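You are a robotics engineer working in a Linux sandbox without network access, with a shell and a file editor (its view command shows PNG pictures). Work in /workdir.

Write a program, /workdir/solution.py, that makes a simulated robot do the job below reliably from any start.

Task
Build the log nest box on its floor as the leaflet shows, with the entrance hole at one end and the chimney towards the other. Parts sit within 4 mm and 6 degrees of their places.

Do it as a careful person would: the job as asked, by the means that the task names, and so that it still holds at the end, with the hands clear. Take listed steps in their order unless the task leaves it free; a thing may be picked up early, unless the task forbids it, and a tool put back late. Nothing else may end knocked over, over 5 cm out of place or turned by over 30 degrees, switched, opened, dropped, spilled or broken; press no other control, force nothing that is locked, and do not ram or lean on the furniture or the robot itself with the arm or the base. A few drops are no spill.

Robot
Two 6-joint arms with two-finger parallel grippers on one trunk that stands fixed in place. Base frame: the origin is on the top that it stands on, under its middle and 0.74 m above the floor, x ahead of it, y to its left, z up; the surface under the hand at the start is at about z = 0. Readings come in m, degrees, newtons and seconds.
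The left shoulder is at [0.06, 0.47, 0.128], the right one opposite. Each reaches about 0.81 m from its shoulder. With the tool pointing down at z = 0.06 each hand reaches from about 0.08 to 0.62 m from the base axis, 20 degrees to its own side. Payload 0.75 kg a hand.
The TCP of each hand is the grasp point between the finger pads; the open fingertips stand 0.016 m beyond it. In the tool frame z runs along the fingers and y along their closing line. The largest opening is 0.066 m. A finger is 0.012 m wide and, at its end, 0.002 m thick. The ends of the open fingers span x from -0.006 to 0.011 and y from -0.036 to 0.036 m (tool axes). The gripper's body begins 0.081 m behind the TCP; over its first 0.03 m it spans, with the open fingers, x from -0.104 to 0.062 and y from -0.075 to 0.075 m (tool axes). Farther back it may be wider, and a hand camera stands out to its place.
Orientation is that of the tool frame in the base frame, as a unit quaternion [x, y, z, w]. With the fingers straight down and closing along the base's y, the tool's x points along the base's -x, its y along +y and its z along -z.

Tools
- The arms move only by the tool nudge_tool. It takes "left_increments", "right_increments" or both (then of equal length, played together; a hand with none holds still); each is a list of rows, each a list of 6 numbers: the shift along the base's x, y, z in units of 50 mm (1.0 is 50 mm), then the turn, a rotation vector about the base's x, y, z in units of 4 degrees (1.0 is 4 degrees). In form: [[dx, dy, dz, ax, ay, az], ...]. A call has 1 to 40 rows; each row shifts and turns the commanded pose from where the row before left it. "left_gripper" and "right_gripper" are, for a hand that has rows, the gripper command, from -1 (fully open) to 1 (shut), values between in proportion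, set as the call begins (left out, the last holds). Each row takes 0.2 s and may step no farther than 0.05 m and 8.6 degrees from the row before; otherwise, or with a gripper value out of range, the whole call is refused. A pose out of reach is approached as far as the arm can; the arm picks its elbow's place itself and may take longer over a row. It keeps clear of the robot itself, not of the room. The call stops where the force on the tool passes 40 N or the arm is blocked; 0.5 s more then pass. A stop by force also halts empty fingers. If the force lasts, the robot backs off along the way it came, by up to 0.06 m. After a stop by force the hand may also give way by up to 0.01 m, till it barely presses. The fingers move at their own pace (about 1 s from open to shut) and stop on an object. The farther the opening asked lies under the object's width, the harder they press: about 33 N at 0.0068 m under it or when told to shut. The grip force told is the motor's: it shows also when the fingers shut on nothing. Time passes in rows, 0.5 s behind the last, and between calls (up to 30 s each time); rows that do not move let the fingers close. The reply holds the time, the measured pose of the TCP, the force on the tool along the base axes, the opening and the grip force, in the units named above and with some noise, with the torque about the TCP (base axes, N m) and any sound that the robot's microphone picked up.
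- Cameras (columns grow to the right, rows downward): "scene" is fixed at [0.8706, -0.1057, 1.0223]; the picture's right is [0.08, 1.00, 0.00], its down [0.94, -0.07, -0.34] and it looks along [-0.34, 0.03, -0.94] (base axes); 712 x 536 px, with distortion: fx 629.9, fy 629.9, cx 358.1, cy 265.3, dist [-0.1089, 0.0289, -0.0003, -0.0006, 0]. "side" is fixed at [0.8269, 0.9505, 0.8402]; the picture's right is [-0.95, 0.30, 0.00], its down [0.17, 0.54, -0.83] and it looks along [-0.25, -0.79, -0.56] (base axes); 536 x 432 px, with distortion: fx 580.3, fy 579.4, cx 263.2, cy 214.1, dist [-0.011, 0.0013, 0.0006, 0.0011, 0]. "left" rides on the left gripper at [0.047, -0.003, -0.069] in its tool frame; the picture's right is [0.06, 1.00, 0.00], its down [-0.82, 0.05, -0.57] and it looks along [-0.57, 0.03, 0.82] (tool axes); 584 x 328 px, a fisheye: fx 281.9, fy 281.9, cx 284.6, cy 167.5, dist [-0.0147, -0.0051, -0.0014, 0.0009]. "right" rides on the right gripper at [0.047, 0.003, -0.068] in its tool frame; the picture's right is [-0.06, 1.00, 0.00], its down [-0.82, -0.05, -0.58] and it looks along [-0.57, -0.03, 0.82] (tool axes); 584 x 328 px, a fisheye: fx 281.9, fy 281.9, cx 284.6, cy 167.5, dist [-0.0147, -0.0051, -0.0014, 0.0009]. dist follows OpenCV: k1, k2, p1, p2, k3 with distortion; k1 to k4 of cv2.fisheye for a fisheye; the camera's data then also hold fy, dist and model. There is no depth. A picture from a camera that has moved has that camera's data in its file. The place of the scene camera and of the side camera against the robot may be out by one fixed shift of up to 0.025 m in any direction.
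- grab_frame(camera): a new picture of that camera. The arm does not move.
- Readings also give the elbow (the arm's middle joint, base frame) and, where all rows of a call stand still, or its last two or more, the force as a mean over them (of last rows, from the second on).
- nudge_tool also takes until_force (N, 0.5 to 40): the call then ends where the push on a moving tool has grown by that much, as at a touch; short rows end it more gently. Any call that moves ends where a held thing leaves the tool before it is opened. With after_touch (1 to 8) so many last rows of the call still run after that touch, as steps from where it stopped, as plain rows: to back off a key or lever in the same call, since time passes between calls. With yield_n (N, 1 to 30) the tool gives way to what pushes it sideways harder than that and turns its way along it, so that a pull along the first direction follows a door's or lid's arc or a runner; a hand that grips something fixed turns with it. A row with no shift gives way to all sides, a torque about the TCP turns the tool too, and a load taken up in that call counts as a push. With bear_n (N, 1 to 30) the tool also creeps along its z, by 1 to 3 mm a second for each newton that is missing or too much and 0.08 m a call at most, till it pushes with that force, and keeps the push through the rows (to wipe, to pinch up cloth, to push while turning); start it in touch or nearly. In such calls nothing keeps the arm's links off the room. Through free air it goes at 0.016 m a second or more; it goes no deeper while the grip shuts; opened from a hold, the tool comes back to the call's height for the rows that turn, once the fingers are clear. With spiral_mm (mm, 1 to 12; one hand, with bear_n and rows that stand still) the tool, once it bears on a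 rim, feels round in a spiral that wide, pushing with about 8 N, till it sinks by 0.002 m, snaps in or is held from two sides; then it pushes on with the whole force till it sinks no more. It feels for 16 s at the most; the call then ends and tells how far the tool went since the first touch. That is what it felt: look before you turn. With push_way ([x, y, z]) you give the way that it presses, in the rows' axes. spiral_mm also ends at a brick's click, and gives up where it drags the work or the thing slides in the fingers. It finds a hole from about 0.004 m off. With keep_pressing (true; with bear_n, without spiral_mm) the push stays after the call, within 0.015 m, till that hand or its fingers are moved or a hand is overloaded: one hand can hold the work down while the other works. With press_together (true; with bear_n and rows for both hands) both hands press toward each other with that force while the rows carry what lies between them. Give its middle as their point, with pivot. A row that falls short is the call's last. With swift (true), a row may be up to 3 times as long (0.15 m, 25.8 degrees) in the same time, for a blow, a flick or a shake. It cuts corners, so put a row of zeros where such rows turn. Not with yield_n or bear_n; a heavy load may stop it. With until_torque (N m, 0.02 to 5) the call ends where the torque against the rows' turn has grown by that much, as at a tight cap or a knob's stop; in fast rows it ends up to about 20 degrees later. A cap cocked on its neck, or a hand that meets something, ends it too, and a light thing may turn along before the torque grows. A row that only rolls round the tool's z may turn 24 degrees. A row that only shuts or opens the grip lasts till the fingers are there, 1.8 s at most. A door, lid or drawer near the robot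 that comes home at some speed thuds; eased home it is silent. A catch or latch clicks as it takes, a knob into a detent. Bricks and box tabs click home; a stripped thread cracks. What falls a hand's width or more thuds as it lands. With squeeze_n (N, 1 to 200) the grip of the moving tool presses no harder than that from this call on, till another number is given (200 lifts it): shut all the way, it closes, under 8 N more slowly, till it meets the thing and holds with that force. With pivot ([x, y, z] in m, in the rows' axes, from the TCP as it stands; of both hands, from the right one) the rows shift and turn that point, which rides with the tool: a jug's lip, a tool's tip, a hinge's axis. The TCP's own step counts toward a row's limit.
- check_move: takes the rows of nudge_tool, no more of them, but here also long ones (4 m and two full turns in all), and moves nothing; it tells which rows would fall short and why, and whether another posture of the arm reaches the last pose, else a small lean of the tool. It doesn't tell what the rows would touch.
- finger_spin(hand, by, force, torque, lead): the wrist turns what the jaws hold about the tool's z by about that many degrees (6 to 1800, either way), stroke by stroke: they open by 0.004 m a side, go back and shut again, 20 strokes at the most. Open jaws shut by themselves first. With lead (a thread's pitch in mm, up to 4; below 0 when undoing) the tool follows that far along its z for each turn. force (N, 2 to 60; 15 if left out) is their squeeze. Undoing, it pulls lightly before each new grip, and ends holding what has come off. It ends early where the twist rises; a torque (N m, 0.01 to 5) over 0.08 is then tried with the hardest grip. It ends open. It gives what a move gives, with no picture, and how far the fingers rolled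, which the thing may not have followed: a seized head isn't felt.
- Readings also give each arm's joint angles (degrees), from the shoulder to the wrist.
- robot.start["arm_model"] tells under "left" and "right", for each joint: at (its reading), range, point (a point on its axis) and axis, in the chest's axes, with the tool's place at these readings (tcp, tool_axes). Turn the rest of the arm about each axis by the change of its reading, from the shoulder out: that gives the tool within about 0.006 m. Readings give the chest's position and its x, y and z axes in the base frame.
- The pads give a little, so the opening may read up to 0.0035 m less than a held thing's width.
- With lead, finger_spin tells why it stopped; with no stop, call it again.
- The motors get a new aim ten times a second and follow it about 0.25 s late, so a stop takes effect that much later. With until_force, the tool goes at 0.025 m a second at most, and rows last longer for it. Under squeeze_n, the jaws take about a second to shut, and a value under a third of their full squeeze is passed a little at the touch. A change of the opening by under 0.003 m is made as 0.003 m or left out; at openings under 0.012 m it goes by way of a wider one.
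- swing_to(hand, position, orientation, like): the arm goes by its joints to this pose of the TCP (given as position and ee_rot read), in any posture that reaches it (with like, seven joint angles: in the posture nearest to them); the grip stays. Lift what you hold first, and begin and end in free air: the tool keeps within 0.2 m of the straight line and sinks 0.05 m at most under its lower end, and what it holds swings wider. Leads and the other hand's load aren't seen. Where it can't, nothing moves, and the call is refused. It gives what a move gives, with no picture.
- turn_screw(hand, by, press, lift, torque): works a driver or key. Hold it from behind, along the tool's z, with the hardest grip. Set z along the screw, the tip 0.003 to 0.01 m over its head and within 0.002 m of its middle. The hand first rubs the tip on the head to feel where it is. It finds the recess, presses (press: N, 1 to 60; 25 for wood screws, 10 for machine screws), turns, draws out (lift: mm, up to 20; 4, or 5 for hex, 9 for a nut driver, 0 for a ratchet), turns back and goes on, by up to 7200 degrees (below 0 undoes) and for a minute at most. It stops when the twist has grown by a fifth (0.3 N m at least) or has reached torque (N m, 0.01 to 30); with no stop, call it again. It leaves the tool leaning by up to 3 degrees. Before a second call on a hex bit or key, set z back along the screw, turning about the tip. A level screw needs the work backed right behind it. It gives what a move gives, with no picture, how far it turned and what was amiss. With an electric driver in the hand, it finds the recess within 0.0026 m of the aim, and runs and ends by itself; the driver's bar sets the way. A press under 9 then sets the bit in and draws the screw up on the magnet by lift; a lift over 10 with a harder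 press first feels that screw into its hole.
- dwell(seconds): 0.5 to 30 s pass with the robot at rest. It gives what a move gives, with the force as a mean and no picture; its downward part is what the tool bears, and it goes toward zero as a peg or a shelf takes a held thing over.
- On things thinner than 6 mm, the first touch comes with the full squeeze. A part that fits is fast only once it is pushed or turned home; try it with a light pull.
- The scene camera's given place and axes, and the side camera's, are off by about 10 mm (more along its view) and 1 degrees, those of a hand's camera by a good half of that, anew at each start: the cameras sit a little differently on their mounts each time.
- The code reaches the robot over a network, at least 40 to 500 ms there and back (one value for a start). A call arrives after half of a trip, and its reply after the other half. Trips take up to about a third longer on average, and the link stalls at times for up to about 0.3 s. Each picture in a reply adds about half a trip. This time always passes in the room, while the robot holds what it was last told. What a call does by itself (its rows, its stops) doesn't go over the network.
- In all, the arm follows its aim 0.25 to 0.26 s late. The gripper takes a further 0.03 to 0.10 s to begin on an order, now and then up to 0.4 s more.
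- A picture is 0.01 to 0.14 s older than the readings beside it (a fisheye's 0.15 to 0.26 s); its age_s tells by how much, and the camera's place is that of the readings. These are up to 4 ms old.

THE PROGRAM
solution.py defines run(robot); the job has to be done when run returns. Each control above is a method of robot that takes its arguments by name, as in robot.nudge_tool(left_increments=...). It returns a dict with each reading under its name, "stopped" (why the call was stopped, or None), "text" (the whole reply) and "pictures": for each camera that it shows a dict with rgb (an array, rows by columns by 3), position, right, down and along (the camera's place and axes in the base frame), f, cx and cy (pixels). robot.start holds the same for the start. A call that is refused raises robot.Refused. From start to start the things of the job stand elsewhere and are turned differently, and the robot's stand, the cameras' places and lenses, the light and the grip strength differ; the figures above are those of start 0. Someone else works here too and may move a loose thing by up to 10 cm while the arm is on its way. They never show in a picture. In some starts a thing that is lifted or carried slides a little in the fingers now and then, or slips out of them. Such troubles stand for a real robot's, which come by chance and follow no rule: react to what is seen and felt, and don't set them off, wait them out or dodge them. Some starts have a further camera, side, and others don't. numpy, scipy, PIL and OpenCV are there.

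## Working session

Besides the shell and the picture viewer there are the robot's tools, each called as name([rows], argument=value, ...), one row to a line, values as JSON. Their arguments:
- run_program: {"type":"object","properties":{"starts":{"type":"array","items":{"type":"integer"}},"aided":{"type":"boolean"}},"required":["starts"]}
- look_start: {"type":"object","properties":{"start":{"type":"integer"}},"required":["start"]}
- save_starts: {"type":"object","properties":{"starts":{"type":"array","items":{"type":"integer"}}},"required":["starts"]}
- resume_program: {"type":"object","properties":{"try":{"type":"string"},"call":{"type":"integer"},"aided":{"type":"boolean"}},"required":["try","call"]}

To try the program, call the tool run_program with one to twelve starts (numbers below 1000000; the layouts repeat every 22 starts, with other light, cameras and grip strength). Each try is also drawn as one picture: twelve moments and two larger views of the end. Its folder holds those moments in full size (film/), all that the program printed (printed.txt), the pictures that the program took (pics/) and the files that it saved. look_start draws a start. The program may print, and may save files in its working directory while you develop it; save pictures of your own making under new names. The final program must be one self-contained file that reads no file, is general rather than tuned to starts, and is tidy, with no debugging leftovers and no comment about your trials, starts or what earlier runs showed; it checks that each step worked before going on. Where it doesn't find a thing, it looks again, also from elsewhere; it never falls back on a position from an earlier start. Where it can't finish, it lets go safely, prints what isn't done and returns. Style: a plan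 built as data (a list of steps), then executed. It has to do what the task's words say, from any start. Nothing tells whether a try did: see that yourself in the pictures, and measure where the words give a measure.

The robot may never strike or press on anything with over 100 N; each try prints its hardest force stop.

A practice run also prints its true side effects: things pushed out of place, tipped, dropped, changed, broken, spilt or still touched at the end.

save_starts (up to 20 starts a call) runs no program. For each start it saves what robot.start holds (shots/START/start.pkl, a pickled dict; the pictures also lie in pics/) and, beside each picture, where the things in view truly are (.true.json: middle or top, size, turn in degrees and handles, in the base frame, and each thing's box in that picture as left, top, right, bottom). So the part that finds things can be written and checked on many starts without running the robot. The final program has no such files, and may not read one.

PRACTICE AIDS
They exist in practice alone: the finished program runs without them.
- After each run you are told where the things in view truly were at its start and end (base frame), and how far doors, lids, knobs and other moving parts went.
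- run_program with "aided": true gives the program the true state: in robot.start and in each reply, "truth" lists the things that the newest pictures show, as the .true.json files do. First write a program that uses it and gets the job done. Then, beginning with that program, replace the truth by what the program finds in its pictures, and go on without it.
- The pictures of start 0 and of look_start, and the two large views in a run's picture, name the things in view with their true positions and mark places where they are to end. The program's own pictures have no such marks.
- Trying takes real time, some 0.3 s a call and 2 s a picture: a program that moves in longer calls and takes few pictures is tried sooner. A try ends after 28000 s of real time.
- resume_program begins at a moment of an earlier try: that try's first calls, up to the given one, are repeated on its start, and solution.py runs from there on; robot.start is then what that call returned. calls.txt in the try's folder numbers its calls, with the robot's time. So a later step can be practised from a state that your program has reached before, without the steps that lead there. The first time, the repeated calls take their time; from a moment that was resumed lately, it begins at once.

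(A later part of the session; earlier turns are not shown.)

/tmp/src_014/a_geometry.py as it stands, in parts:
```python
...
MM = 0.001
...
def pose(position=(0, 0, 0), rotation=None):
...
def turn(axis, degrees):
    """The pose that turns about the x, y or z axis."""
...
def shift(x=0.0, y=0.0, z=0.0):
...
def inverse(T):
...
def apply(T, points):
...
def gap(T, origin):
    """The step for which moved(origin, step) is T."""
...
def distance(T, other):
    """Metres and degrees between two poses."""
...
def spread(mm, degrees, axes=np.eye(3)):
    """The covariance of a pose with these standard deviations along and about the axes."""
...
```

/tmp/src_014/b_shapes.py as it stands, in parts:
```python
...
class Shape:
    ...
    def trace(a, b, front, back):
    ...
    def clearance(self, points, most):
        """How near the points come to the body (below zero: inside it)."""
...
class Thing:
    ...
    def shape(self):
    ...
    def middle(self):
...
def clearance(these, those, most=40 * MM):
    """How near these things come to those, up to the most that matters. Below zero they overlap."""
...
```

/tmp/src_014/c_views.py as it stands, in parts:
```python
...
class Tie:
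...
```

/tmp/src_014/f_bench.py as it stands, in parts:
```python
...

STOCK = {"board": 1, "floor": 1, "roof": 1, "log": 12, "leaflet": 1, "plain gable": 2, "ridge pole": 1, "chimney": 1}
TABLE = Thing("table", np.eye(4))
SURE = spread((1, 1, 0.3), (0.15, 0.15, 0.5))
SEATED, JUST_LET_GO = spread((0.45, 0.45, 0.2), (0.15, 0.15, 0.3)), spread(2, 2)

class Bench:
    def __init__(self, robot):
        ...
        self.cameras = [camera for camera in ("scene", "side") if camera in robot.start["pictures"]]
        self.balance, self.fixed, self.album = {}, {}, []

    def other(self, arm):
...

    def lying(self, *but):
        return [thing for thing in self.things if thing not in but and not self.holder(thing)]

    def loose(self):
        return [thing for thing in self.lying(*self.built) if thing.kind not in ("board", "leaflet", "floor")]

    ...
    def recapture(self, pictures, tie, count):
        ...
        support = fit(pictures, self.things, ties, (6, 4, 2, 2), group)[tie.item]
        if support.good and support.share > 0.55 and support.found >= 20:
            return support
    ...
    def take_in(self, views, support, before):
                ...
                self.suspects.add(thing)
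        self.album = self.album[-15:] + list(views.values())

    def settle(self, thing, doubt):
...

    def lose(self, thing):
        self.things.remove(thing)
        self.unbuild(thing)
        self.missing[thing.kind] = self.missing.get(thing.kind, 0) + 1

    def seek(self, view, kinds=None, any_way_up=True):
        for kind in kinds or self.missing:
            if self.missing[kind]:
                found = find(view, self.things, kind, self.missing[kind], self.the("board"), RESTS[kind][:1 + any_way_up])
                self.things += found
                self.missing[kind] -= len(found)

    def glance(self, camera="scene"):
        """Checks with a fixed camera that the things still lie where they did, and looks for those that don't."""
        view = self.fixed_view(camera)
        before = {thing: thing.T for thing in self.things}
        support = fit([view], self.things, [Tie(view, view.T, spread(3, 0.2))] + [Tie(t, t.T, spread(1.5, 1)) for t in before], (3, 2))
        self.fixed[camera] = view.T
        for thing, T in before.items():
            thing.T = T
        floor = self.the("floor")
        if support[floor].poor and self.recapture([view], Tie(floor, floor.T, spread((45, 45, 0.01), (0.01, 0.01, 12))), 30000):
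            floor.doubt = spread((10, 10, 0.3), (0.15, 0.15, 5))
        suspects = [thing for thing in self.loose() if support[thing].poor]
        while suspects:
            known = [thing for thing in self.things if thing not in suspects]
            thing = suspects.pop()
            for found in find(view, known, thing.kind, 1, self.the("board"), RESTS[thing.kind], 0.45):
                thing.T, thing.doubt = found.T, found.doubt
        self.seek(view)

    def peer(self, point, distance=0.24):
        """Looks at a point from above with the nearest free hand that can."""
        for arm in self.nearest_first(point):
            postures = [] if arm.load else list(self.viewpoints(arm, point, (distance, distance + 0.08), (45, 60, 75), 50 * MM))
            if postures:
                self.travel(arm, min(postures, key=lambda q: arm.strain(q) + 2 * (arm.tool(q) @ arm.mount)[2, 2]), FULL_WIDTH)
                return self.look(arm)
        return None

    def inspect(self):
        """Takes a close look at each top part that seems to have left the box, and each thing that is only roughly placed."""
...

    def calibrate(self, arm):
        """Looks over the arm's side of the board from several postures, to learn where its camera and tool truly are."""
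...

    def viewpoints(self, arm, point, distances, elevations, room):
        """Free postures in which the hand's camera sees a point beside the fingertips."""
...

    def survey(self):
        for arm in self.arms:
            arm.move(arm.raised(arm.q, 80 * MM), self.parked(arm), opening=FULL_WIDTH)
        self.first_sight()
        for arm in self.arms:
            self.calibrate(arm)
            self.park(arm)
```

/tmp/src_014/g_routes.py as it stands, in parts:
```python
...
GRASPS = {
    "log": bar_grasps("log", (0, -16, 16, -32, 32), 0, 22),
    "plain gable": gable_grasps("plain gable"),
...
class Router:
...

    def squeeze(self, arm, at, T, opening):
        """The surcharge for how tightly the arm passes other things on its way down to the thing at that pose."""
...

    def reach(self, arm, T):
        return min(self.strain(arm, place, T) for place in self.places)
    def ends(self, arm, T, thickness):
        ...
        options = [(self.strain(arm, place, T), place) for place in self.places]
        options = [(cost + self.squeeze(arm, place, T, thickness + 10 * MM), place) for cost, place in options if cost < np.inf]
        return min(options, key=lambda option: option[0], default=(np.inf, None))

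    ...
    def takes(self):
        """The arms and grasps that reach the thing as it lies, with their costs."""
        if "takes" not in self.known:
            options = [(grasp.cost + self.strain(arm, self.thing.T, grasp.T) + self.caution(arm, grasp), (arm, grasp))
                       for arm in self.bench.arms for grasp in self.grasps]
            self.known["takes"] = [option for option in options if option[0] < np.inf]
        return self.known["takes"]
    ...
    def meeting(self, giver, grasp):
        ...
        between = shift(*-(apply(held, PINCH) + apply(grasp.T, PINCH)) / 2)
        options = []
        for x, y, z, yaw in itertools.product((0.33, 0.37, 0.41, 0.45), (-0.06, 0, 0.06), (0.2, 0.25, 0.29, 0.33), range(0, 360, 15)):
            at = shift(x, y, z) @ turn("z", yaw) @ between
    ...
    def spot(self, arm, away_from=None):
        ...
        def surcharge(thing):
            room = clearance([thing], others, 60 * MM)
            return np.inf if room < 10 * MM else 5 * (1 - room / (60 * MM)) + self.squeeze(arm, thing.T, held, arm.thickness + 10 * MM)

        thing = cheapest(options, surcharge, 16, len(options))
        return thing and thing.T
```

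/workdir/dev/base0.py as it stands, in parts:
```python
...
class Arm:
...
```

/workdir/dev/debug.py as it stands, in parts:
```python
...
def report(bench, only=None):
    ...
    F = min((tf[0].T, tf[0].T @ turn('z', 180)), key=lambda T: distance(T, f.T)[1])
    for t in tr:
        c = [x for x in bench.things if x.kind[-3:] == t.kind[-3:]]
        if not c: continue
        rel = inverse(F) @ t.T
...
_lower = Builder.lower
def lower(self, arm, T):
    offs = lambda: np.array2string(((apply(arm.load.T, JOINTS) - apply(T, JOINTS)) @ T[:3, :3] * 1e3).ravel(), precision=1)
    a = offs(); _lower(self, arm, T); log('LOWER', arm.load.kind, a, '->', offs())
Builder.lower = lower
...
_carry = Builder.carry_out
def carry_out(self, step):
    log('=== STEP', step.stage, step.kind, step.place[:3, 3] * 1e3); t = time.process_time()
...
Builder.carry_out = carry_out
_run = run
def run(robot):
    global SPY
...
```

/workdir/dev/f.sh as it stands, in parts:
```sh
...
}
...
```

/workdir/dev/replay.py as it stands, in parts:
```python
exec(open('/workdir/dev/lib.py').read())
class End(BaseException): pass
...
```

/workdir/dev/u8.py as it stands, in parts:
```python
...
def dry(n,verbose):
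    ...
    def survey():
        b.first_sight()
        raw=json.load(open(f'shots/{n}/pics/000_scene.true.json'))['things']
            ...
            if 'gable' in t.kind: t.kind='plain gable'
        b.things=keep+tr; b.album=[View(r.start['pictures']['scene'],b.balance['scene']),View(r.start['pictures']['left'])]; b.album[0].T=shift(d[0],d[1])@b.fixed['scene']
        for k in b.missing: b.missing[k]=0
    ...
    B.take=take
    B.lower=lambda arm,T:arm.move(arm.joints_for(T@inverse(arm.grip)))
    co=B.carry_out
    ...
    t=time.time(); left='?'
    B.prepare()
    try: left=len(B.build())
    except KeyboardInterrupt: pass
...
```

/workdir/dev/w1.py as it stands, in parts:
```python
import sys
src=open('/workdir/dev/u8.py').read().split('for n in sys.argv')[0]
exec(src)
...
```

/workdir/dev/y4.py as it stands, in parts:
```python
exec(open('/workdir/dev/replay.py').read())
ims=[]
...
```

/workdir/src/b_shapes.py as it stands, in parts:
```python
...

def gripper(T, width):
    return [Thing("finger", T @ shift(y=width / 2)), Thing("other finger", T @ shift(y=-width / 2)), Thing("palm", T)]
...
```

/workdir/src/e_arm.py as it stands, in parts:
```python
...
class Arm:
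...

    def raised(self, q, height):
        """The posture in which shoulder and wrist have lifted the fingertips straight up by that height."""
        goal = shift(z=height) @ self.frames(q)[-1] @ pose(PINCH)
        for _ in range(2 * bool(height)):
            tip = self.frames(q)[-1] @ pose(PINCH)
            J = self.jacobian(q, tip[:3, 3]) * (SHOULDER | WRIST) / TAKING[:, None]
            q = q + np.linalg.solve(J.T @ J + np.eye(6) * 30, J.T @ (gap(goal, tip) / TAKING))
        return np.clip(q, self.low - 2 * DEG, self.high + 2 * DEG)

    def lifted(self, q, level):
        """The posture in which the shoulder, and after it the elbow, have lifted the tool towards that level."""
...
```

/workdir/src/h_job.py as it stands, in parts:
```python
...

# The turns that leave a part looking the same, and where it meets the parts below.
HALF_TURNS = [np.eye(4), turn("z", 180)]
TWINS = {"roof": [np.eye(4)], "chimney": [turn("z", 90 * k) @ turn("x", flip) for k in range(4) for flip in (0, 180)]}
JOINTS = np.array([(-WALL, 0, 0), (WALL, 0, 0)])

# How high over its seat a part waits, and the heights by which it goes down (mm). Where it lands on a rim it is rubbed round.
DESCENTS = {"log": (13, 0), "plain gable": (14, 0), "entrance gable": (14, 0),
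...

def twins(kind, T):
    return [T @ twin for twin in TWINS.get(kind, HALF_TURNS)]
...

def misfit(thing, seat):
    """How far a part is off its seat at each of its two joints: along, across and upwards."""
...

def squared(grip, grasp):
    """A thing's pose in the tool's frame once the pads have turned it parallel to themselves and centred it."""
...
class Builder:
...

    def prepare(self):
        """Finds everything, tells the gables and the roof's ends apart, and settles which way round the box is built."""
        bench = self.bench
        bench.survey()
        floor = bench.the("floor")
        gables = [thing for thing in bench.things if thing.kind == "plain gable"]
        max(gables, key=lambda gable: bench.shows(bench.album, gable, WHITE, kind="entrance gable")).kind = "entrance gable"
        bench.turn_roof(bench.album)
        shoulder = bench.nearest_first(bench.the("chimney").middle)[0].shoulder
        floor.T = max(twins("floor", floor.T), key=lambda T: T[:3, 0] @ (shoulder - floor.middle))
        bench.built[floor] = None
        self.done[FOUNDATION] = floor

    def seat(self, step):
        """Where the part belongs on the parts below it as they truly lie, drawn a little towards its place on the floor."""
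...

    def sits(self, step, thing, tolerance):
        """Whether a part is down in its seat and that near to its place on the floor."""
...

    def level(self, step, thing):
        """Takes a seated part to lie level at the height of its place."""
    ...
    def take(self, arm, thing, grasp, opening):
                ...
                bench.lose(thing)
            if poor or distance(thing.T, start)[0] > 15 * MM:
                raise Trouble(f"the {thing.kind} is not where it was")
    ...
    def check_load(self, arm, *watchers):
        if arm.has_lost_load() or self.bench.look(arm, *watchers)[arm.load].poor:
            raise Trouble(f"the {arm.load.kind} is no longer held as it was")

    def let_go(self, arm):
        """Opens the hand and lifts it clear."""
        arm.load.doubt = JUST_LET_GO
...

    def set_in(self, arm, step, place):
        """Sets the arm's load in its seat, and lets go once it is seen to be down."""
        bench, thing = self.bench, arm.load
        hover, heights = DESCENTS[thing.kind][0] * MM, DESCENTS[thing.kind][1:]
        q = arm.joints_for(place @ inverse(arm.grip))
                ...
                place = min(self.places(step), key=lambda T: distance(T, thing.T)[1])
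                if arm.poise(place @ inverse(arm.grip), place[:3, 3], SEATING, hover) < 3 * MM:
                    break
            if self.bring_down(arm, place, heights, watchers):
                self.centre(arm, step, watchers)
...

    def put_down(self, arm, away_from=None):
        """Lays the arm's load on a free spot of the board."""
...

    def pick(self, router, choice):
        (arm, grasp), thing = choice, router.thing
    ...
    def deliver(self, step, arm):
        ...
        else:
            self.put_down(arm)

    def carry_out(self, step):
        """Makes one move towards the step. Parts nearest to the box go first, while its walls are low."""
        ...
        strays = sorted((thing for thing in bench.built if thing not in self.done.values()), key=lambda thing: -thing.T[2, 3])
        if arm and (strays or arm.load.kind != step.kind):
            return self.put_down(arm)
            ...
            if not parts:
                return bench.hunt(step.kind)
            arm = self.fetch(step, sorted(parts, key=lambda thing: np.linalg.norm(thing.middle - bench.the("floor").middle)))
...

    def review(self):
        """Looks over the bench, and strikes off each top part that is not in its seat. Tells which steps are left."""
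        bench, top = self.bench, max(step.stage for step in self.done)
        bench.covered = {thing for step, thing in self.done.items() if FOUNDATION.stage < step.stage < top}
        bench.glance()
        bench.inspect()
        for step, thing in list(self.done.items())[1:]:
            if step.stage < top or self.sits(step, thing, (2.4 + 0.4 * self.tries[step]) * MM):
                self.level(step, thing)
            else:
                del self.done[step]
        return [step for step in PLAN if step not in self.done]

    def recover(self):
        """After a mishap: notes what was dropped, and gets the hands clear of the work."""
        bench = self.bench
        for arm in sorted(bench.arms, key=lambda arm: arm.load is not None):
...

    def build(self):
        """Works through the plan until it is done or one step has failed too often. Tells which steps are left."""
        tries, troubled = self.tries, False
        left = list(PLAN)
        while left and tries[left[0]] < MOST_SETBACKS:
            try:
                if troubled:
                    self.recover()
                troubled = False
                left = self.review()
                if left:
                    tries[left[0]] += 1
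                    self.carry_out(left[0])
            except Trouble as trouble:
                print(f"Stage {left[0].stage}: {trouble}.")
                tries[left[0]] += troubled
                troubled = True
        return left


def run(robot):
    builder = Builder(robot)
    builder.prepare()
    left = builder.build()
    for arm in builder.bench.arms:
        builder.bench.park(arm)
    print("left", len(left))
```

```bash
cd /workdir; export OMP_NUM_THREADS=1; cat > /tmp/e3.py <<'EOF'
exec(open('dev/ed.py').read())
between('e','    def raised(self','    def lifted(','''    def raised(self, q, height):
        """The posture in which shoulder and wrist have lifted the fingertips straight up by that height."""
        goal, step = shift(z=height) @ self.frames(q)[-1] @ pose(PINCH), np.zeros(6)
        for _ in range(2 * bool(height)):
            tip = self.frames(q + step)[-1] @ pose(PINCH)
            J = self.jacobian(q + step, tip[:3, 3]) * (SHOULDER | WRIST) / TAKING[:, None]
            step = np.linalg.solve(J.T @ J + 200 * np.eye(6), J.T @ (gap(goal, tip) / TAKING + J @ step))
        return np.clip(q + step, np.minimum(q, self.low), np.maximum(q, self.high))

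''')
# ---- bench
between('f','STOCK = {','TABLE =','''STOCK = {"board": 1, "floor": 1, "roof": 1, "log": 12, "leaflet": 1, "plain gable": 1, "entrance gable": 1, "ridge pole": 1, "chimney": 1}
OTHER_GABLE = {"plain gable": "entrance gable", "entrance gable": "plain gable"}
''')
sub('f','SEATED, JUST_LET_GO = spread((0.45, 0.45, 0.2), (0.15, 0.15, 0.3)), spread(2, 2)','SEATED, JUST_LET_GO, ROUGHLY = spread((0.45, 0.45, 0.2), (0.15, 0.15, 0.3)), spread(2, 2), spread(3, 3)')
sub('f','''        self.balance, self.fixed, self.album = {}, {}, []
''','''        self.evidence, self.hunted = {"gable": 0, "roof": 0}, False
        self.balance, self.fixed, self.overview, self.close_up = {}, {}, None, None
''')
sub('f','''    def lying(self, *but):''','''    def besides(self, *these):
        return [thing for thing in self.things if thing not in these]

    def lying(self, *but):''')
sub('f','return [thing for thing in self.things if thing not in but and not self.holder(thing)]','return [thing for thing in self.besides(*but) if not self.holder(thing)]')
sub('f','if thing.kind not in ("board", "leaflet", "floor")]','if thing.kind not in FIXTURES]')
sub('f','''        if support.good and support.share > 0.55 and support.found >= 20:''','''        if support.good and support.share > 0.55 and support.found >= 20 and np.trace(support.doubt[:3, :3]) < (3 * MM) ** 2:''')
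sub('f','''        self.album = self.album[-15:] + list(views.values())
''','''            if support[thing].good and not (arm and thing.kind == "roof"):
                self.tell_apart(thing, list(views.values()))
        self.close_up = next(iter(views.values()))

    def tell_apart(self, thing, views):
        """Gathers evidence on which gable has the entrance, or at which end of the roof its peg stands."""
        matter = thing.kind.split()[-1]
        if self.evidence.get(matter, np.inf) < 2.5:
            rival = replace(thing, T=thing.T @ turn("z", 180)) if matter == "roof" else replace(thing, kind=OTHER_GABLE[thing.kind])
            evidence = self.evidence[matter] + preference(views, self.besides(thing), thing, rival)
            self.evidence[matter] = abs(evidence)
            if evidence < 0:
                thing.T = rival.T
            if evidence < 0 and matter == "gable":
                self.missing.update({kind: self.missing[other] for kind, other in OTHER_GABLE.items()})
                for gable in self.things:
                    gable.kind = OTHER_GABLE.get(gable.kind, gable.kind)
''')
between('f','    def lose(self','    def peer(','''    def lose(self, thing):
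        self.things.remove(thing)
        self.unbuild(thing)
        self.missing[thing.kind] += 1
        self.hunted = False

    def place_anew(self, thing, found):
        thing.T, thing.doubt = found.T, found.doubt
        if thing.kind == "roof":
            self.evidence["roof"] = 0

    def seek(self, view, kinds=STOCK, any_way_up=True):
        for kind in kinds:
            for found in find(view, self.things, kind, self.missing[kind], self.the("board"), any_way_up) if self.missing[kind] else []:
                self.things.append(found)
                self.place_anew(found, found)
                self.missing[kind] -= 1

    def glance(self, camera="scene"):
        """Checks with a fixed camera that the things still lie where they did, and looks for those that don't."""
        view = self.overview = self.fixed_view(camera)
        before = {thing: thing.T for thing in self.things}
        support = fit([view], self.things, [Tie(view, view.T, spread(3, 0.2))] + [Tie(t, t.T, spread(1.5, 1)) for t in before], (3, 2))
        self.fixed[camera] = view.T
        for thing, T in before.items():
            thing.T = T
        floor = self.the("floor")
        if support[floor].poor and self.recapture([view], Tie(floor, floor.T, spread((45, 45, 0.01), (0.01, 0.01, 12))), 30000):
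            floor.doubt = spread((10, 10, 0.3), (0.15, 0.15, 5))
        suspects = [thing for thing in self.loose() if support[thing].poor]
        while suspects:
            known, thing = self.besides(*suspects), suspects.pop()
            thing.doubt = thing.doubt + ROUGHLY
            for found in find(view, known, thing.kind, 1, self.the("board"), least=0.45):
                self.place_anew(thing, found)
        self.seek(view)

''')
between('f','    def inspect(self','    def calibrate(','''    def examine(self, thing):
        """Settles from the latest pictures how a thing lies, be it flat or aslant. Tells whether it is there at all."""
        views, known = [self.overview, self.close_up], self.besides(thing)
        flat = [replace(thing, T=levelled(thing.T) @ roll) for roll in ROLLS.get(thing.kind, [UPRIGHT])]
        tried = [(refine(views[1:], known, variant, self.the("board")), variant) for variant in flat]
        if max(share for share, _ in tried) < 0.8:
            tried += fallen(views, known, thing.kind, thing.middle)
        for found in likeliest(views[1:], known, tried):
            thing.T = min(twins(thing.kind, found.T) + [found.T @ turn("z", 180)], key=lambda T: distance(T, thing.T)[1])
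            self.settle(thing, spread(1, 1))
            return True
        return False

    def inspect(self):
        """Takes a close look at each top part that seems to have left the box, and each thing that is only roughly placed."""
        for thing in [thing for thing in self.built if thing in self.suspects - self.covered]:
            if all(self.peer(thing.middle, distance) and thing in self.suspects for distance in (0.2, 0.3)):
                self.lose(thing)
        self.suspects.clear()
        for thing in self.loose() + [self.the("floor")]:
            if thing.doubt[0, 0] > 0.7 * ROUGHLY[0, 0]:
                if self.peer(thing.middle) and thing.kind != "floor" and not self.examine(thing):
                    self.lose(thing)
                thing.doubt = np.minimum(thing.doubt, 0.6 * ROUGHLY)

    def hunt(self):
        """Looks for what is missing with the fixed cameras, and then with the hands' from all over the table."""
        for arm in self.arms:
            self.park(arm)
        for camera in self.cameras:
            if any(self.missing.values()):
                self.glance(camera)
                self.inspect()
        for x, y in itertools.product((0, 0.2, -0.2), (0, 0.3, -0.3, 0.55, -0.55)):
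            if any(self.missing.values()) and self.peer(apply(self.the("board").T, np.array([x, y, 0])), 0.3):
                self.seek(self.close_up)
                self.inspect()
        self.hunted = True

    def first_sight(self, camera):
        """Finds the things with a fixed camera, whose height and tilt are fitted to their known sizes."""
        view = self.overview = self.fixed_view(camera)
        self.seek(view, ("board", "floor", "roof", "log"), False)
        if self.things:
            fit([view], self.things, [Tie(view, view.T, spread(20, 1.2))] + [Tie(t, t.T, t.doubt) for t in self.things], (6, 4, 3, 2, 2))
        self.fixed[camera] = view.T
        self.seek(view, ("leaflet", "log", "ridge pole", "chimney"), False)
        self.seek(view)
        for thing in self.things:
            thing.doubt = np.minimum(thing.doubt, ROUGHLY)

''')
between('f','    def survey(self',None,'''    def survey(self):
        for arm in self.arms:
            arm.move(arm.raised(arm.q, 80 * MM), self.parked(arm), opening=FULL_WIDTH)
        for camera in self.cameras:
            if not (self.the("board") and self.the("floor")):
                self.first_sight(camera)
        if not (self.the("board") and self.the("floor")):
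            raise Trouble("the board with the floor on it is not to be seen")
        for arm in self.arms:
            self.calibrate(arm)
            self.park(arm)
''')
# twins move to the shapes
between('h','def twins(kind','def misfit(','')
between('h','# The turns that leave a part','JOINTS =','# Where a part meets the parts below.\n')
sub('b','''def gripper(T, width):''','''# The turns that leave a part looking the same.
HALF_TURNS = [np.eye(4), turn("z", 180)]
TWINS = {"roof": [np.eye(4)], "chimney": [turn("z", 90 * k) @ turn("x", flip) for k in range(4) for flip in (0, 180)]}


def twins(kind, T):
    return [T @ twin for twin in TWINS.get(kind, HALF_TURNS)]


def nearest_twin(thing, T):
    """Of the poses in which a thing looks the same as it does now, the one nearest to T."""
    return min(twins(thing.kind, thing.T), key=lambda twin: distance(twin, T)[1])


def gripper(T, width):''')
sub('f','thing.T = min(twins(thing.kind, found.T) + [found.T @ turn("z", 180)], key=lambda T: distance(T, thing.T)[1])','thing.T = min((found.T @ twin for twin in HALF_TURNS), key=lambda T: distance(T, thing.T)[1])')

# ---- routes
sub('g','bar_grasps("log", (0, -16, 16, -32, 32), 0, 22)','bar_grasps("log", (0, -16, 16, -32, 32), 1.5, 22)')
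between('g','    def squeeze(self','    def reach(','''    def squeeze(self, arm, at, T, opening, ample=7 * MM):
        """The surcharge for how tightly the arm passes other things on its way down to the thing at that pose."""
        key = arm, at.tobytes(), T.tobytes(), opening
        if key not in self.known:
            things, board = self.around + [Thing(self.thing.kind, at)], self.bench.the("board")
            q, room = arm.joints_for(at @ T), 1.0
            for height in APPROACH:
                if room < 0.22:
                    break
                body = arm.body(arm.raised(q, height), opening)
                room = min(room, clearance(body[:2], [other for other in self.around if other is not board], ample) / ample,
                           clearance(body[2:], things + [TABLE], 15 * MM) / (15 * MM))
            self.known[key] = np.inf if room < 0.22 else (1 / room - 1) ** 2 + (1 - room)
        return self.known[key]

    def opening(self, arm, grasp):
        """The surcharge for taking the thing as it lies, and how wide to open for that."""
        options = [(min(grasp.thickness + spare * MM, FULL_WIDTH), cost) for spare, cost in ((24, 0), (17, 0.2), (11, 0.7))]
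        return min(((cost + self.squeeze(arm, self.thing.T, grasp.T, opening), opening) for opening, cost in options
                    if self.bench.headroom(self.thing.T @ grasp.T, opening) > 0.8 * MM), default=(np.inf, None))

''')
sub('g','''        options = [(cost + self.squeeze(arm, place, T, thickness + 10 * MM), place) for cost, place in options if cost < np.inf]
''','''        ample = (16 if self.thing.kind == "ridge pole" else 7) * MM
        options = [(cost + self.squeeze(arm, place, T, thickness + 10 * MM, ample), place) for cost, place in options if cost < np.inf]
''')
sub('g','''        """The arms and grasps that reach the thing as it lies, with their costs."""
        if "takes" not in self.known:
            options = [(grasp.cost + self.strain(arm, self.thing.T, grasp.T) + self.caution(arm, grasp), (arm, grasp))
                       for arm in self.bench.arms for grasp in self.grasps]
''','''        """The arms and grasps that reach the thing as it lies, with their costs; none if something lies on it."""
        if "takes" not in self.known:
            pinned = clearance([Thing(self.thing.kind, shift(z=rise * MM) @ self.thing.T) for rise in (8, 20, 40)],
                               [other for other in self.around if other not in self.bench.built], MM) < -3 * MM
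            options = [(grasp.cost + self.strain(arm, self.thing.T, grasp.T) + self.caution(arm, grasp), (arm, grasp))
                       for arm in self.bench.arms for grasp in self.grasps if not pinned]
''')
sub('g','''            return np.inf if room < 10 * MM else 5 * (1 - room / (60 * MM)) + self.squeeze(arm, thing.T, held, arm.thickness + 10 * MM)
''','''            if room < 10 * MM:
                return np.inf
            onward = min([self.strain(hand, thing.T, grasp.T) + cost for cost, hand, grasp in next_grasps] + [3])
            return 5 * (1 - room / (60 * MM)) + self.squeeze(arm, thing.T, held, arm.thickness + 10 * MM) + onward * bool(next_grasps)
''')
sub('g','''        options = []
        for x, y, yaw in itertools.product(np.linspace(-0.14''','''        next_grasps = [(cost, hand, grasp) for hand in self.bench.arms if self.places
                       for cost, grasp in sorted(self.receivers(hand), key=lambda option: option[0])[:8]]
        options = []
        for x, y, yaw in itertools.product(np.linspace(-0.14''')
sub('g','thing = cheapest(options, surcharge, 16, len(options))','thing = cheapest(options, surcharge, 19, len(options))')
sub('f','''    def viewpoints(self''','''    def headroom(self, T, opening):
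        """How far the fingers stay above the board and the table, up to a few millimetres."""
        return clearance(gripper(T, opening)[:2], [self.the("board"), TABLE], 3 * MM)

    def viewpoints(self''')
EOF
python3 /tmp/e3.py; grep -n "album\|joints_for" src/h_job.py src/g_routes.py src/f_bench.py
```

```text
src/h_job.py:65:        max(gables, key=lambda gable: bench.shows(bench.album, gable, WHITE, kind="entrance gable")).kind = "entrance gable"
src/h_job.py:66:        bench.turn_roof(bench.album)
src/h_job.py:107:        view = copy.copy(bench.album[-1])
src/h_job.py:137:        bench.travel(arm, arm.raised(arm.joints_for(thing.T @ grasp.T), 55 * MM), opening)
src/h_job.py:230:        q = arm.joints_for(place @ inverse(arm.grip))
src/h_job.py:256:        bench.travel(arm, arm.raised(arm.joints_for(at @ inverse(arm.grip)), 35 * MM))
src/h_job.py:308:            bench.travel(arm, arm.joints_for(at @ inverse(arm.grip)))
src/g_routes.py:89:        return arm.strain(arm.joints_for(tool)) + 0.5 * (tilt / 55) ** 2
src/g_routes.py:96:            q, room = arm.joints_for(at @ T), 1.0
src/g_routes.py:207:            giving, taking = giver.body(giver.joints_for(at @ held)), taker.body(taker.joints_for(at @ grasp.T))
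src/f_bench.py:321:            q = arm.joints_for(sight @ turn("y", 18) @ pose(-arm.mount[:3, 3]))
src/f_bench.py:334:            room, back = min(self.room(arm, q, opening), 12 * MM) - 6 * MM, arm.joints_for(arm.tool(q) @ shift(z=-80 * MM))
```

```bash
cd /workdir; export OMP_NUM_THREADS=1; cat > /tmp/e4.py <<'EOF'
exec(open('dev/ed.py').read())
sub('g','q, room = arm.joints_for(at @ T), 1.0','q, room = arm.posture(at @ T), 1.0')
between('h','    def prepare(self','    def seat(','''    def prepare(self):
        """Finds everything, and settles which way round the box is built: with its chimney towards the arm that will fetch that."""
        bench = self.bench
        bench.survey()
        floor = bench.the("floor")
        shoulder = bench.nearest_first((bench.the("chimney") or floor).middle)[0].shoulder
        floor.T = max(twins("floor", floor.T), key=lambda T: T[:3, 0] @ (shoulder - floor.middle))
        bench.built[floor] = None
        self.done[FOUNDATION] = floor

''')
between('h','    def sits(self','    def level(','''    def sits(self, step, thing):
        """Whether the right part is down in its seat."""
        seat = self.seat(step)
        off = misfit(thing, seat)
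        return (thing.kind == step.kind and np.linalg.norm(off[:, :2].mean(0)) < (3 + 0.2 * self.tries[step]) * MM
                and np.abs(off[:, 2]).max() < 3.5 * MM and distance(nearest_twin(thing, seat), seat)[1] < 5)

    def offset(self, step, thing):
        """How far a part stands beside its place on the floor, in that place's axes, and the place."""
        place = min(twins(step.kind, self.bench.the("floor").T @ step.place), key=lambda T: distance(T, thing.T)[1])
        return misfit(thing, place)[:, :2].mean(0), place

''')
sub('h','view = copy.copy(bench.album[-1])','view = copy.copy(bench.close_up)')
sub('h','arm.raised(arm.joints_for(thing.T @ grasp.T), 55 * MM)','arm.raised(arm.posture(thing.T @ grasp.T), 55 * MM)')
sub('h','''            if poor or distance(thing.T, start)[0] > 15 * MM:''','''            if poor or np.greater(distance(thing.T, start), (15 * MM, 20)).any():''')
sub('h','q = arm.joints_for(place @ inverse(arm.grip))','q = arm.posture(place @ inverse(arm.grip))')
sub('h','arm.raised(arm.joints_for(at @ inverse(arm.grip)), 35 * MM)','arm.raised(arm.posture(at @ inverse(arm.grip)), 35 * MM)')
sub('h','bench.travel(arm, arm.joints_for(at @ inverse(arm.grip)))','bench.travel(arm, arm.posture(at @ inverse(arm.grip)))')
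between('h','    def lower(self','    def set_in(','''    def lower(self, arm, T, tolerance=SEATING, bearing=False):
        """Lowers the load until its underside bears lightly at that pose."""
        arm.descend(shift(z=-1.5 * MM) @ T @ inverse(arm.grip), underside(arm.load, T), tolerance, 0.15, bearing)

    def rub(self, arm, T):
        """Rubs the load round on a rim until it sinks towards that pose. Tells how far aside it did, or None."""
        rim = arm.load.T[2, 3]
        for aside in RUB:
            self.lower(arm, aside @ T, RUBBING, True)
            if arm.load.T[2, 3] < rim - 2.7 * MM or arm.has_lost_load():
                return aside
        return None

    def bring_down(self, arm, place, engaged, watchers):
        """Lowers the load to where it engages, and from there into its seat. Tells whether it is seen to be down."""
        def is_down(T, tolerance):
            self.check_load(arm, *watchers)
            return misfit(arm.load, T)[:, 2].max() < tolerance * MM

        goal = shift(z=engaged) @ place
        self.lower(arm, goal)
        if not is_down(goal, 3.5):
            aside = self.rub(arm, goal)
            if aside is None or not is_down(goal, 3.5):
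                return False
        if engaged:
            self.lower(arm, shift(*(arm.load.T - place)[:2, 3]) @ place, bearing=True)
        return not engaged or is_down(place, 6.5)

    def centre(self, arm, step, watchers):
        """Pushes a seated load, within the play of the joints below it, towards its place on the floor."""
        for attempt in range(3):
            off, place = self.offset(step, arm.load)
            if np.linalg.norm(off) < 1.2 * MM:
                break
            self.lower(arm, place @ shift(*np.clip(-0.5 * attempt * off, -2 * MM, 2 * MM), 1 * MM * np.sign(place[2, 2])), RUBBING, True)
            self.check_load(arm, *watchers)

''')
sub('h','hover, heights = DESCENTS[thing.kind][0] * MM, DESCENTS[thing.kind][1:]','hover, engaged = np.array(DESCENTS[thing.kind]) * MM')
sub('h','if arm.poise(place @ inverse(arm.grip), place[:3, 3], SEATING, hover) < 3 * MM:','if arm.poise(place @ inverse(arm.grip), underside(thing, place), SEATING, hover) < 3 * MM:')
sub('h','''            if self.bring_down(arm, place, heights, watchers):''','''            if thing.kind != step.kind:
                raise Trouble("this is the other gable")
            if self.bring_down(arm, place, engaged, watchers):''')
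sub('h','''                bench.look(arm, *watchers)
                return
''','''                bench.look(arm, *watchers)
                if np.linalg.norm(self.offset(step, thing)[0]) > 2.6 * MM and self.tries[step] < 3:
                    del self.done[step]
                return
''')
between('h','# How high over its seat a part waits','RUB = [','''# How high over its seat a part waits, and at what height it is sure to have engaged (mm). On a rim it is rubbed round.
DESCENTS = {"log": (13, 0), "plain gable": (14, 0), "entrance gable": (14, 0), "ridge pole": (22, 9), "roof": (22, 0), "chimney": (24, 11)}
''')
sub('h','''def squared(grip''','''def underside(thing, T):
    return T[:3, 3] + (0, 0, thing.shape.low[2])


def squared(grip''')
between('h','    def put_down(self','    def pick(','''    def put_down(self, arm, away_from=None, places=()):
        """Lays the arm's load on a free spot of the board."""
        bench = self.bench
        at = Router(bench, arm.load, places).spot(arm, away_from)
        if at is None:
            raise Trouble(f"there is no room to put the {arm.load.kind} down")
        bench.travel(arm, arm.raised(arm.posture(at @ inverse(arm.grip)), 35 * MM))
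        bench.look(arm)
        at = shift(z=max(0, 1.5 * MM - bench.headroom(at @ inverse(arm.grip), arm.thickness))) @ at
        arm.poise(at @ inverse(arm.grip), at[:3, 3], TAKING, 12 * MM)
        self.lower(arm, at)
        self.let_go(arm)
        bench.look(arm)

''')
sub('h','''        else:
            self.put_down(arm)
''','''        else:
            self.put_down(arm, places=self.places(step))
''')
between('h','    def carry_out(self','        if arm and (strays','''    def strays(self):
        """The things on the box that have no business there, uppermost first."""
        bench, floor = self.bench, self.bench.the("floor")
        over_floor = [thing for thing in bench.loose()
                      if (np.abs(apply(inverse(floor.T) @ thing.T, thing.shape.skin)[:, :2]).max(1) < 88 * MM).any()]
        return sorted(over_floor, key=lambda thing: -thing.middle[2]) + [thing for thing in bench.built if thing not in self.done.values()][::-1]

    def carry_out(self, step):
        """Makes one move towards the step. Parts nearest to the box go first, while its walls are low."""
        bench, strays = self.bench, self.strays()
        arm = next((arm for arm in bench.arms if arm.load), None)
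''')
sub('h','return bench.hunt(step.kind)','return bench.hunt()')
between('h','    def review(self','    def recover(','''    def review(self):
        """Looks over the bench, and strikes off each top part that is not in its seat. Tells which steps are left."""
        bench, top = self.bench, max(step.stage for step in self.done)
        bench.covered = {thing for step, thing in self.done.items() if FOUNDATION.stage < step.stage < top}
        bench.glance()
        bench.inspect()
        if any(bench.missing.values()) and not bench.hunted:
            bench.hunt()
        for step, thing in list(self.done.items())[1:]:
            if thing in bench.built and (step.stage < top or self.sits(step, thing)):
                self.level(step, thing)
            else:
                del self.done[step]
        return self.review() if max(step.stage for step in self.done) < top else [step for step in PLAN if step not in self.done]

''')
between('h','    def build(self',None,'''    def build(self):
        """Works through the plan until it is done or one step has failed too often. Tells which steps are left."""
        left, troubled = list(PLAN), False
        while left and self.tries[left[0]] < MOST_SETBACKS:
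            step = None
            try:
                if troubled:
                    self.recover()
                if not self.done:
                    self.prepare()
                left, troubled = self.review(), False
                for step in left[:1]:
                    self.tries[step] += 1
                    self.carry_out(step)
            except Exception as trouble:
                print(f"Stage {left[0].stage}: {trouble}.")
                self.tries[left[0]] += step is None
                troubled = True
        return left

    def finish(self):
        """Lays down whatever is still held, and takes both hands clear of the work."""
        for attempt in range(3):
            try:
                if attempt:
                    self.recover()
                for arm in self.bench.arms:
                    if arm.load:
                        self.put_down(arm)
                for arm in self.bench.arms:
                    self.bench.park(arm)
                return
            except Exception as trouble:
                print(f"While clearing up: {trouble}.")


def run(robot):
    builder = Builder(robot)
    left = builder.build()
    builder.finish()
    for step in left:
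        print(f"Not done: the {step.kind} of stage {step.stage}.")
    if not left:
        worst = max(np.linalg.norm(builder.offset(step, thing)[0]) for step, thing in builder.done.items())
        print(f"The nest box is built. No part is seen more than {worst / MM:.1f} mm beside its place.")
''')
EOF
python3 /tmp/e4.py; python3 - <<'EOF'
import re
s=open('/workdir/dev/debug.py').read()
s=s.replace("def lower(self, arm, T):\n","def lower(self, arm, T, *r, **k):\n    if r: return _lower(self, arm, T, *r)\n").replace("a = offs(); _lower(self, arm, T);","a = offs(); _lower(self, arm, T, **k);")
s=s.replace("_run = run\n","""_print = print
def print(*a, **k):
    import sys
    e = sys.exc_info()[1]
    if e is not None and 'file' not in k and not isinstance(e, Trouble): log('EXCEPTION', traceback.format_exc())
    _print(*a, **k)
_examine = Bench.examine
def examine(self, thing):
    T = thing.T; r = _examine(self, thing); log('examine', thing.kind, r, six(gap(thing.T, T)), 'at', thing.middle * 1e3, 'zz', thing.T[2, :3] * 10); return r
Bench.examine = examine
_tell = Bench.tell_apart
def tell_apart(self, thing, views):
    e = dict(self.evidence); k = thing.kind; T = thing.T; _tell(self, thing, views)
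    if e != self.evidence: log('evidence', k, {m: round(float(v), 2) for m, v in self.evidence.items()}, 'FLIP' * (k != thing.kind or distance(T, thing.T)[1] > 90))
Bench.tell_apart = tell_apart
_run = run
""")
open('/workdir/dev/debug.py','w').write(s)
s=open('/workdir/dev/u8.py').read()
s=s.replace("b.first_sight()","b.first_sight('scene')").replace("""        for t in tr:
            if 'gable' in t.kind: t.kind='plain gable'
""","").replace("b.album=[View(r.start['pictures']['scene'],b.balance['scene']),View(r.start['pictures']['left'])]; b.album[0].T=shift(d[0],d[1])@b.fixed['scene']","b.close_up=View(r.start['pictures']['left'])").replace("B.lower=lambda arm,T:","B.lower=lambda arm,T,*a,**k:").replace("    B.prepare()\n","")
open('/workdir/dev/u8.py','w').write(s)
EOF
time python3 dev/u8.py 0
```

```text
2 True ['Llog(430,67) o32 l-40 c0 w46'] 2.7s 13 38
2 True ['Rlog(585,-70) o-32 l40 c0 w46'] 2.1s 24 56
3 True ['Rlog(572,-215) o0 l-10 c0 w46'] 1.5s 35 77
3 True ['Rlog(640,-70) o-32 l51 c-8 w46', '>Llog(333,66) o16 l-20 c0 w46'] 4.9s 55 132
4 True ['Rlog(455,-295) o0 l-10 c0 w46'] 1.9s 66 156
4 True ['Rlog(403,-295) o0 l-10 c0 w39'] 2.0s 77 178
5 True ['Rlog(572,-268) o0 l0 c0 w46'] 1.4s 87 195
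5 True ['Rlog(572,-321) o16 l-20 c0 w46', '>Llog(329,-59) o-16 l50 c0 w46'] 7.0s 108 256
6 True ['Rlog(572,-374) o0 l-20 c0 w46'] 2.0s 119 280
6 True ['Rlog(527,-429) o0 l-10 c0 w46'] 2.0s 130 300
7 True ['Rlog(572,-480) o0 l0 c0 w46'] 1.7s 140 317
7 False ['Lent(585,130) o0 l-40 c0 w46'] 1.7s 150 334
7 True ['Llog(640,130) o16 l-41 c-9 w39'] 2.5s 162 366
8 True ['Lent(476,490) o24 l-50 c0 w46'] 2.8s 173 392
8 True ['Rpla(343,-354) o0 l10 c0 w46'] 1.9s 184 413
9 True ['Lrid(430,122) o24 l-50 c0 w40', '>Rrid(329,-65) o-12 l20 c0 w40'] 7.4s 205 469
10 True ['Lroo(425,262) o-23 l30 c0 w52', '>Rroo(329,-6) o12 l-40 c0 w52'] 6.3s 228 542
11 True ['Lchi(551,266) o0 l0 c-50 w49'] 2.9s 240 570
0 left 0 {'pick': 18, 'hand': 4} cpu 69 sim 570
real	1m10.422s
user	1m9.575s
sys	0m0.854s
```

```bash
cd /workdir; export OMP_NUM_THREADS=1; ls /tmp/src_014; for r in 014_start42:489 014_start6:126 014_start6:494; do d=${r%:*}; n=${r#*:}; echo $r; . dev/f.sh; g $d $n $((n+14)) | head -14; done; cat > dev/y6.py <<'EOF'
# dump bench state at the first glance after given calls, with old code
import sys
s=open('/workdir/dev/replay.py').read().replace("exec(open('/workdir/dev/lib.py').read())","exec(open('/workdir/dev/lib.py').read().replace('/workdir/src','/tmp/src_014'))"); exec(s)
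d=sys.argv[1]; marks=[int(a) for a in sys.argv[2:]]; r=Replay('runs/'+d); B=Builder(r); b=B.bench
fv=b.fixed_view; gr=b.grab; P=[]
b.grab=lambda c:(P.append(gr(c)),P[-1])[1]
def f(c):
    v=fv(c)
    if marks and r.n>marks[0]:
        pickle.dump(dict(pic=P[-1],bal=b.balance[c],T=v.T,screens=[(t.kind,t.T) for t in v.screens],things=[(t.kind,t.T) for t in b.things],missing=b.missing,truth=r.tape[r.n-1][2].get('truth')),open(f'/tmp/drop_{d}_{marks.pop(0)}.pkl','wb'))
        if not marks: raise End()
    return v
b.fixed_view=f
try: B.prepare(); B.build()
except End as e: print('end',e,r.n)
EOF
(timeout 560 python3 dev/y6.py 014_start42 489 & timeout 560 python3 dev/y6.py 014_start6 126 494; wait); ls /tmp/drop*
```

```text
a_geometry.py
b_shapes.py
c_views.py
d_finding.py
e_arm.py
f_bench.py
g_routes.py
h_job.py
014_start42:489
[489 834s] STOPPED stopped in row 11 (right hand): the held thing left the tool; the commanded pose is now the measured one time: 833.8
[489 834s] TROUBLE the right arm was stopped: stopped in row 11 (right hand): the held thing left the tool; the commanded pose is now the measured one
[489 834s] > recover
[489 834s] > lose entrance gable
[490 835s]   opening r 25.0 -> 25.0
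[490 835s] > park left 
[490 835s] > park right 
[492 840s] glance scene NEW entrance gable [ 324.9 -254.2   10.7]
[492 840s] > peer 
[494 846s] look  r 209/298 d[ 0.  -0.1 -0.5 -0.   0.   0.1] floor 17/34 POOR floor 17/34 w0.22 MOVED entrance gable [ 1.6 -0.6  7.8 -0.5 -4.1 -0.9] 0.6s
[495 846s] glance scene
[495 846s] === STEP 8 entrance gable [-56.   0.  90.]
[495 846s] > take right entrance gable  
[497 851s] look  r 458/557 d[-0.1 -0.5 -0.2 -0.   0.1  0. ] floor 58/82 0.4s
014_start6:126
[126 219s] STOPPED stopped in row 7 (right hand): the held thing left the tool; the commanded pose is now the measured one time: 219.4
[126 219s] TROUBLE the right arm was stopped: stopped in row 7 (right hand): the held thing left the tool; the commanded pose is now the measured one
[126 219s] > recover
[126 219s] > lose log
[127 221s]   opening r 25.0 -> 25.1
[127 221s] > park left 
[128 226s] > park right 
[130 232s] glance scene NEW log [646.8 -75.   23.2]
[130 232s] > peer 
[132 240s] look  r 525/579 d[-0.4  0.4  0.4  0.   0.   0. ] floor 93/94 0.2s
[132 240s] === STEP 3 log [  0. -56.  42.]
[132 240s] > take right log  
[134 250s] look  r 195/202 d[ 0.1  0.7  0.2  0.1 -0.1 -0.1] floor 3/3 0.1s
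[139 255s] look  r 186/198 d[ 0.3 -0.4 -0.8  0.   0.  -0. ] floor 0/0 0.1s
014_start6:494
[494 790s] STOPPED stopped in row 7 (left hand): the held thing left the tool; the commanded pose is now the measured one time: 790.4
[494 790s] TROUBLE the left arm was stopped: stopped in row 7 (left hand): the held thing left the tool; the commanded pose is now the measured one
[494 790s] > recover
[495 792s] > lose ridge pole
[496 794s]   opening l 25.0 -> 25.1
[496 794s] > park left 
[497 802s] > park right 
[499 807s] glance scene NEW ridge pole [419.3 117.   23.7]
[499 807s] > peer 
[501 813s] look  l 312/383 d[-0.4 -0.1  0.6 -0.2  0.   0.3] floor 36/39 MOVED board [-4.5  3.1 -1.9  0.8  1.4 -2.9] MOVED floor [ 2.2 -3.6  0.   0.   0.  -0.4] MOVED roof [-2.7  2.4  0.  -0.  -0.   0.6] MOVED l
[501 813s] misfit entrance gable [-2.4  0.8 -0.4] dz -0.0
[501 813s] === STEP 9 ridge pole [  0.    0.  157.5]
[501 813s] > take left ridge pole  
[503 821s] look  l 182/217 d[-0.4 -0.5  1.2  0.  -0.2 -0. ] floor 28/31 0.3s
end diverged at 59: grab_frame nudge_tool 59
end diverged at 68: grab_frame nudge_tool 68ls: cannot access '/tmp/drop*': No such file or directory
```

```bash
cd /workdir; export OMP_NUM_THREADS=1; cat > dev/y7.py <<'EOF'
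exec(open('/workdir/dev/fake.py').read())
np.set_printoptions(precision=1)
for n in sys.argv[1:]:
    r=Fake(int(n)); b=Bench(r); t=time.time(); b.first_sight('scene'); print(n,'first sight %.1fs'%(time.time()-t),[k for k in b.missing if b.missing[k]],[(t.kind,round(t.T[2,2],3)) for t in b.things if t.T[2,2]<.9999]); v=b.overview
    for k in STOCK:
        if k in FIXTURES: continue
        th=b.the(k); known=b.besides(th); t=time.time(); ro=tumble([v],known,k); t=time.time()-t
        tried=list(fallen([v],known,k)); f=likeliest([v],known,tried)
        print('  ',k,'%.1fs'%t,'rough',ro and (ro.middle-th.middle)*1e3,['%.2f'%s for s,_ in tried],f and ((f[0].middle-th.middle)*1e3,min(distance(x,th.T)[1] for x in twins(k,f[0].T)+[f[0].T@turn('z',180)]).round(1)),flush=True)
EOF
(python3 dev/y7.py 0 3 11 > /tmp/a.txt 2>&1 &  python3 dev/y7.py 20 14 22 > /tmp/b.txt 2>&1; wait); cat /tmp/a.txt /tmp/b.txt
```

```text
0 first sight 13.0s [] [('roof', np.float64(1.0)), ('entrance gable', np.float64(1.0))]
   roof 1.1s rough [ 2.3  5.1 -3.8] ['0.84'] (array([-1.8,  1.8, -4.2]), np.float64(0.3))
   log 1.2s rough [0.7 1.1 0. ] ['0.86', '0.73'] (array([-0. ,  0. , -0.1]), np.float64(0.5))
   plain gable 1.4s rough [-1.2 -1.2  0.9] ['0.85'] (array([0.1, 0.6, 0.4]), np.float64(1.1))
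   entrance gable 1.5s rough [ 3.   0.5 -0.5] ['0.74'] (array([0., 0., 0.]), np.float64(0.0))
   ridge pole 1.7s rough [-0.9  0.4  0.9] ['0.82', '0.59'] (array([-1.5,  0.1,  0.5]), np.float64(2.5))
   chimney 1.4s rough [-0.9  1.8 -2.2] ['0.71', '0.81', '0.68'] (array([-2. ,  2.1, -1.7]), np.float64(7.8))
3 first sight 13.7s [] [('entrance gable', np.float64(1.0))]
   roof 1.1s rough [-2.5  8.5 -6. ] ['0.83'] (array([ 0. ,  3.2, -7.8]), np.float64(0.3))
   log 1.2s rough [-0.7  1.1  0.4] ['0.85', '0.72'] (array([ 0.4, -0. ,  0.2]), np.float64(0.8))
   plain gable 1.3s rough [ 99.7 334.6 -34.9] ['0.27'] []
   entrance gable 1.4s rough [ 372.5 1002.9  -20.7] ['0.47'] (array([ 367.3, 1002.9,  -22.4]), np.float64(97.3))
   ridge pole 1.8s rough [ 0.5 -0.8  1. ] ['0.65', '0.65'] (array([0.3, 0. , 1.1]), np.float64(5.2))
   chimney 1.3s rough [ 0.9  4.  -4.2] ['0.63', '0.69', '0.76'] (array([ 0.7,  3.7, -4.3]), np.float64(21.8))
11 first sight 13.1s [] [('plain gable', np.float64(1.0))]
   roof 1.1s rough [ 4.   6.  -5.8] ['0.79'] (array([-1.4,  2. , -5.3]), np.float64(0.7))
   log 1.1s rough [-0.7  0.3  0.4] ['0.86', '0.66'] (array([0.1, 0. , 0.1]), np.float64(2.7))
   plain gable 1.3s rough [-0.3  0.4  0.6] ['0.72'] (array([-0.1, -0.2,  0. ]), np.float64(0.4))
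   entrance gable 1.4s rough [0.9 2.3 0.4] ['0.74'] (array([-0.1,  0.1,  0.1]), np.float64(0.9))
   ridge pole 1.6s rough [1.3 2.5 0.5] ['0.82', '0.74'] (array([ 0.7, -0.1,  0.1]), np.float64(1.5))
   chimney 1.3s rough [-0.3  1.  -3.9] ['0.49', '0.68', '0.76'] (array([-0.3,  1.6, -3.7]), np.float64(5.0))
20 first sight 12.8s [] [('entrance gable', np.float64(0.995))]
   roof 1.1s rough [-6.3  1.5 -6.9] ['0.36'] (array([-7.5, -7.1, -6. ]), np.float64(89.6))
   log 1.3s rough [ 0.1  0.3 -0.6] ['0.86', '0.71'] (array([-0. , -0.1, -0.5]), np.float64(0.2))
   plain gable 1.5s rough [-1.1  0.8  0.2] ['0.78'] (array([ 0.3, -0.2,  0.4]), np.float64(1.1))
   entrance gable 1.5s rough [ 2.1  3.5 -1.9] ['0.54'] (array([0., 0., 0.]), np.float64(0.0))
   ridge pole 1.7s rough [ 1.2 -1.3  1. ] ['0.85', '0.73'] (array([-0.4, -0.7,  1. ]), np.float64(8.8))
   chimney 1.3s rough [-388.5  -33.9  -14.8] ['0.11', '0.23', '0.39'] (array([-388.5,  -33.5,  -14.7]), np.float64(21.1))
14 first sight 13.1s [] []
   roof 1.2s rough [  3.5 -36.1 -38.5] ['0.53'] (array([ -5.3, -34.9, -39. ]), np.float64(172.0))
   log 1.4s rough [ 2.3  1.1 -0.4] ['0.85', '0.72'] (array([ 0.2,  0.1, -0.3]), np.float64(1.8))
   plain gable 1.4s rough [385.9 934.7 -38.1] ['0.00'] []
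   entrance gable 1.3s rough [124.8 312.2 -38.9] ['0.00'] []
   ridge pole 1.7s rough [-1.1 -0.2  0.7] ['0.78', '0.74'] (array([-0.7, -0.2,  0.3]), np.float64(2.2))
   chimney 1.4s rough [-216.6  581.4  -17.7] ['0.00', '0.13', '0.00'] []
22 first sight 13.6s [] [('entrance gable', np.float64(0.999))]
   roof 1.2s rough [-10.7 -34.  -39. ] ['0.17'] []
   log 1.4s rough [ 0.4 -0.9  1.2] ['0.75', '0.75'] (array([ 0.6, -0.7,  1.1]), np.float64(84.2))
   plain gable 1.5s rough [ 1.2 -3.5  0.7] ['0.79'] (array([ 0.9, -2.3,  1.4]), np.float64(0.8))
   entrance gable 1.4s rough [ 1.8 -1.6 -0.8] ['0.68'] (array([0., 0., 0.]), np.float64(0.0))
   ridge pole 1.7s rough [ -76.5 -926.7  -10.1] ['0.63', '0.53'] (array([ -75.5, -926.6,  -11. ]), np.float64(22.3))
   chimney 1.3s rough [-151.1  488.3  -10.1] ['0.00', '0.00', '0.00'] []
```

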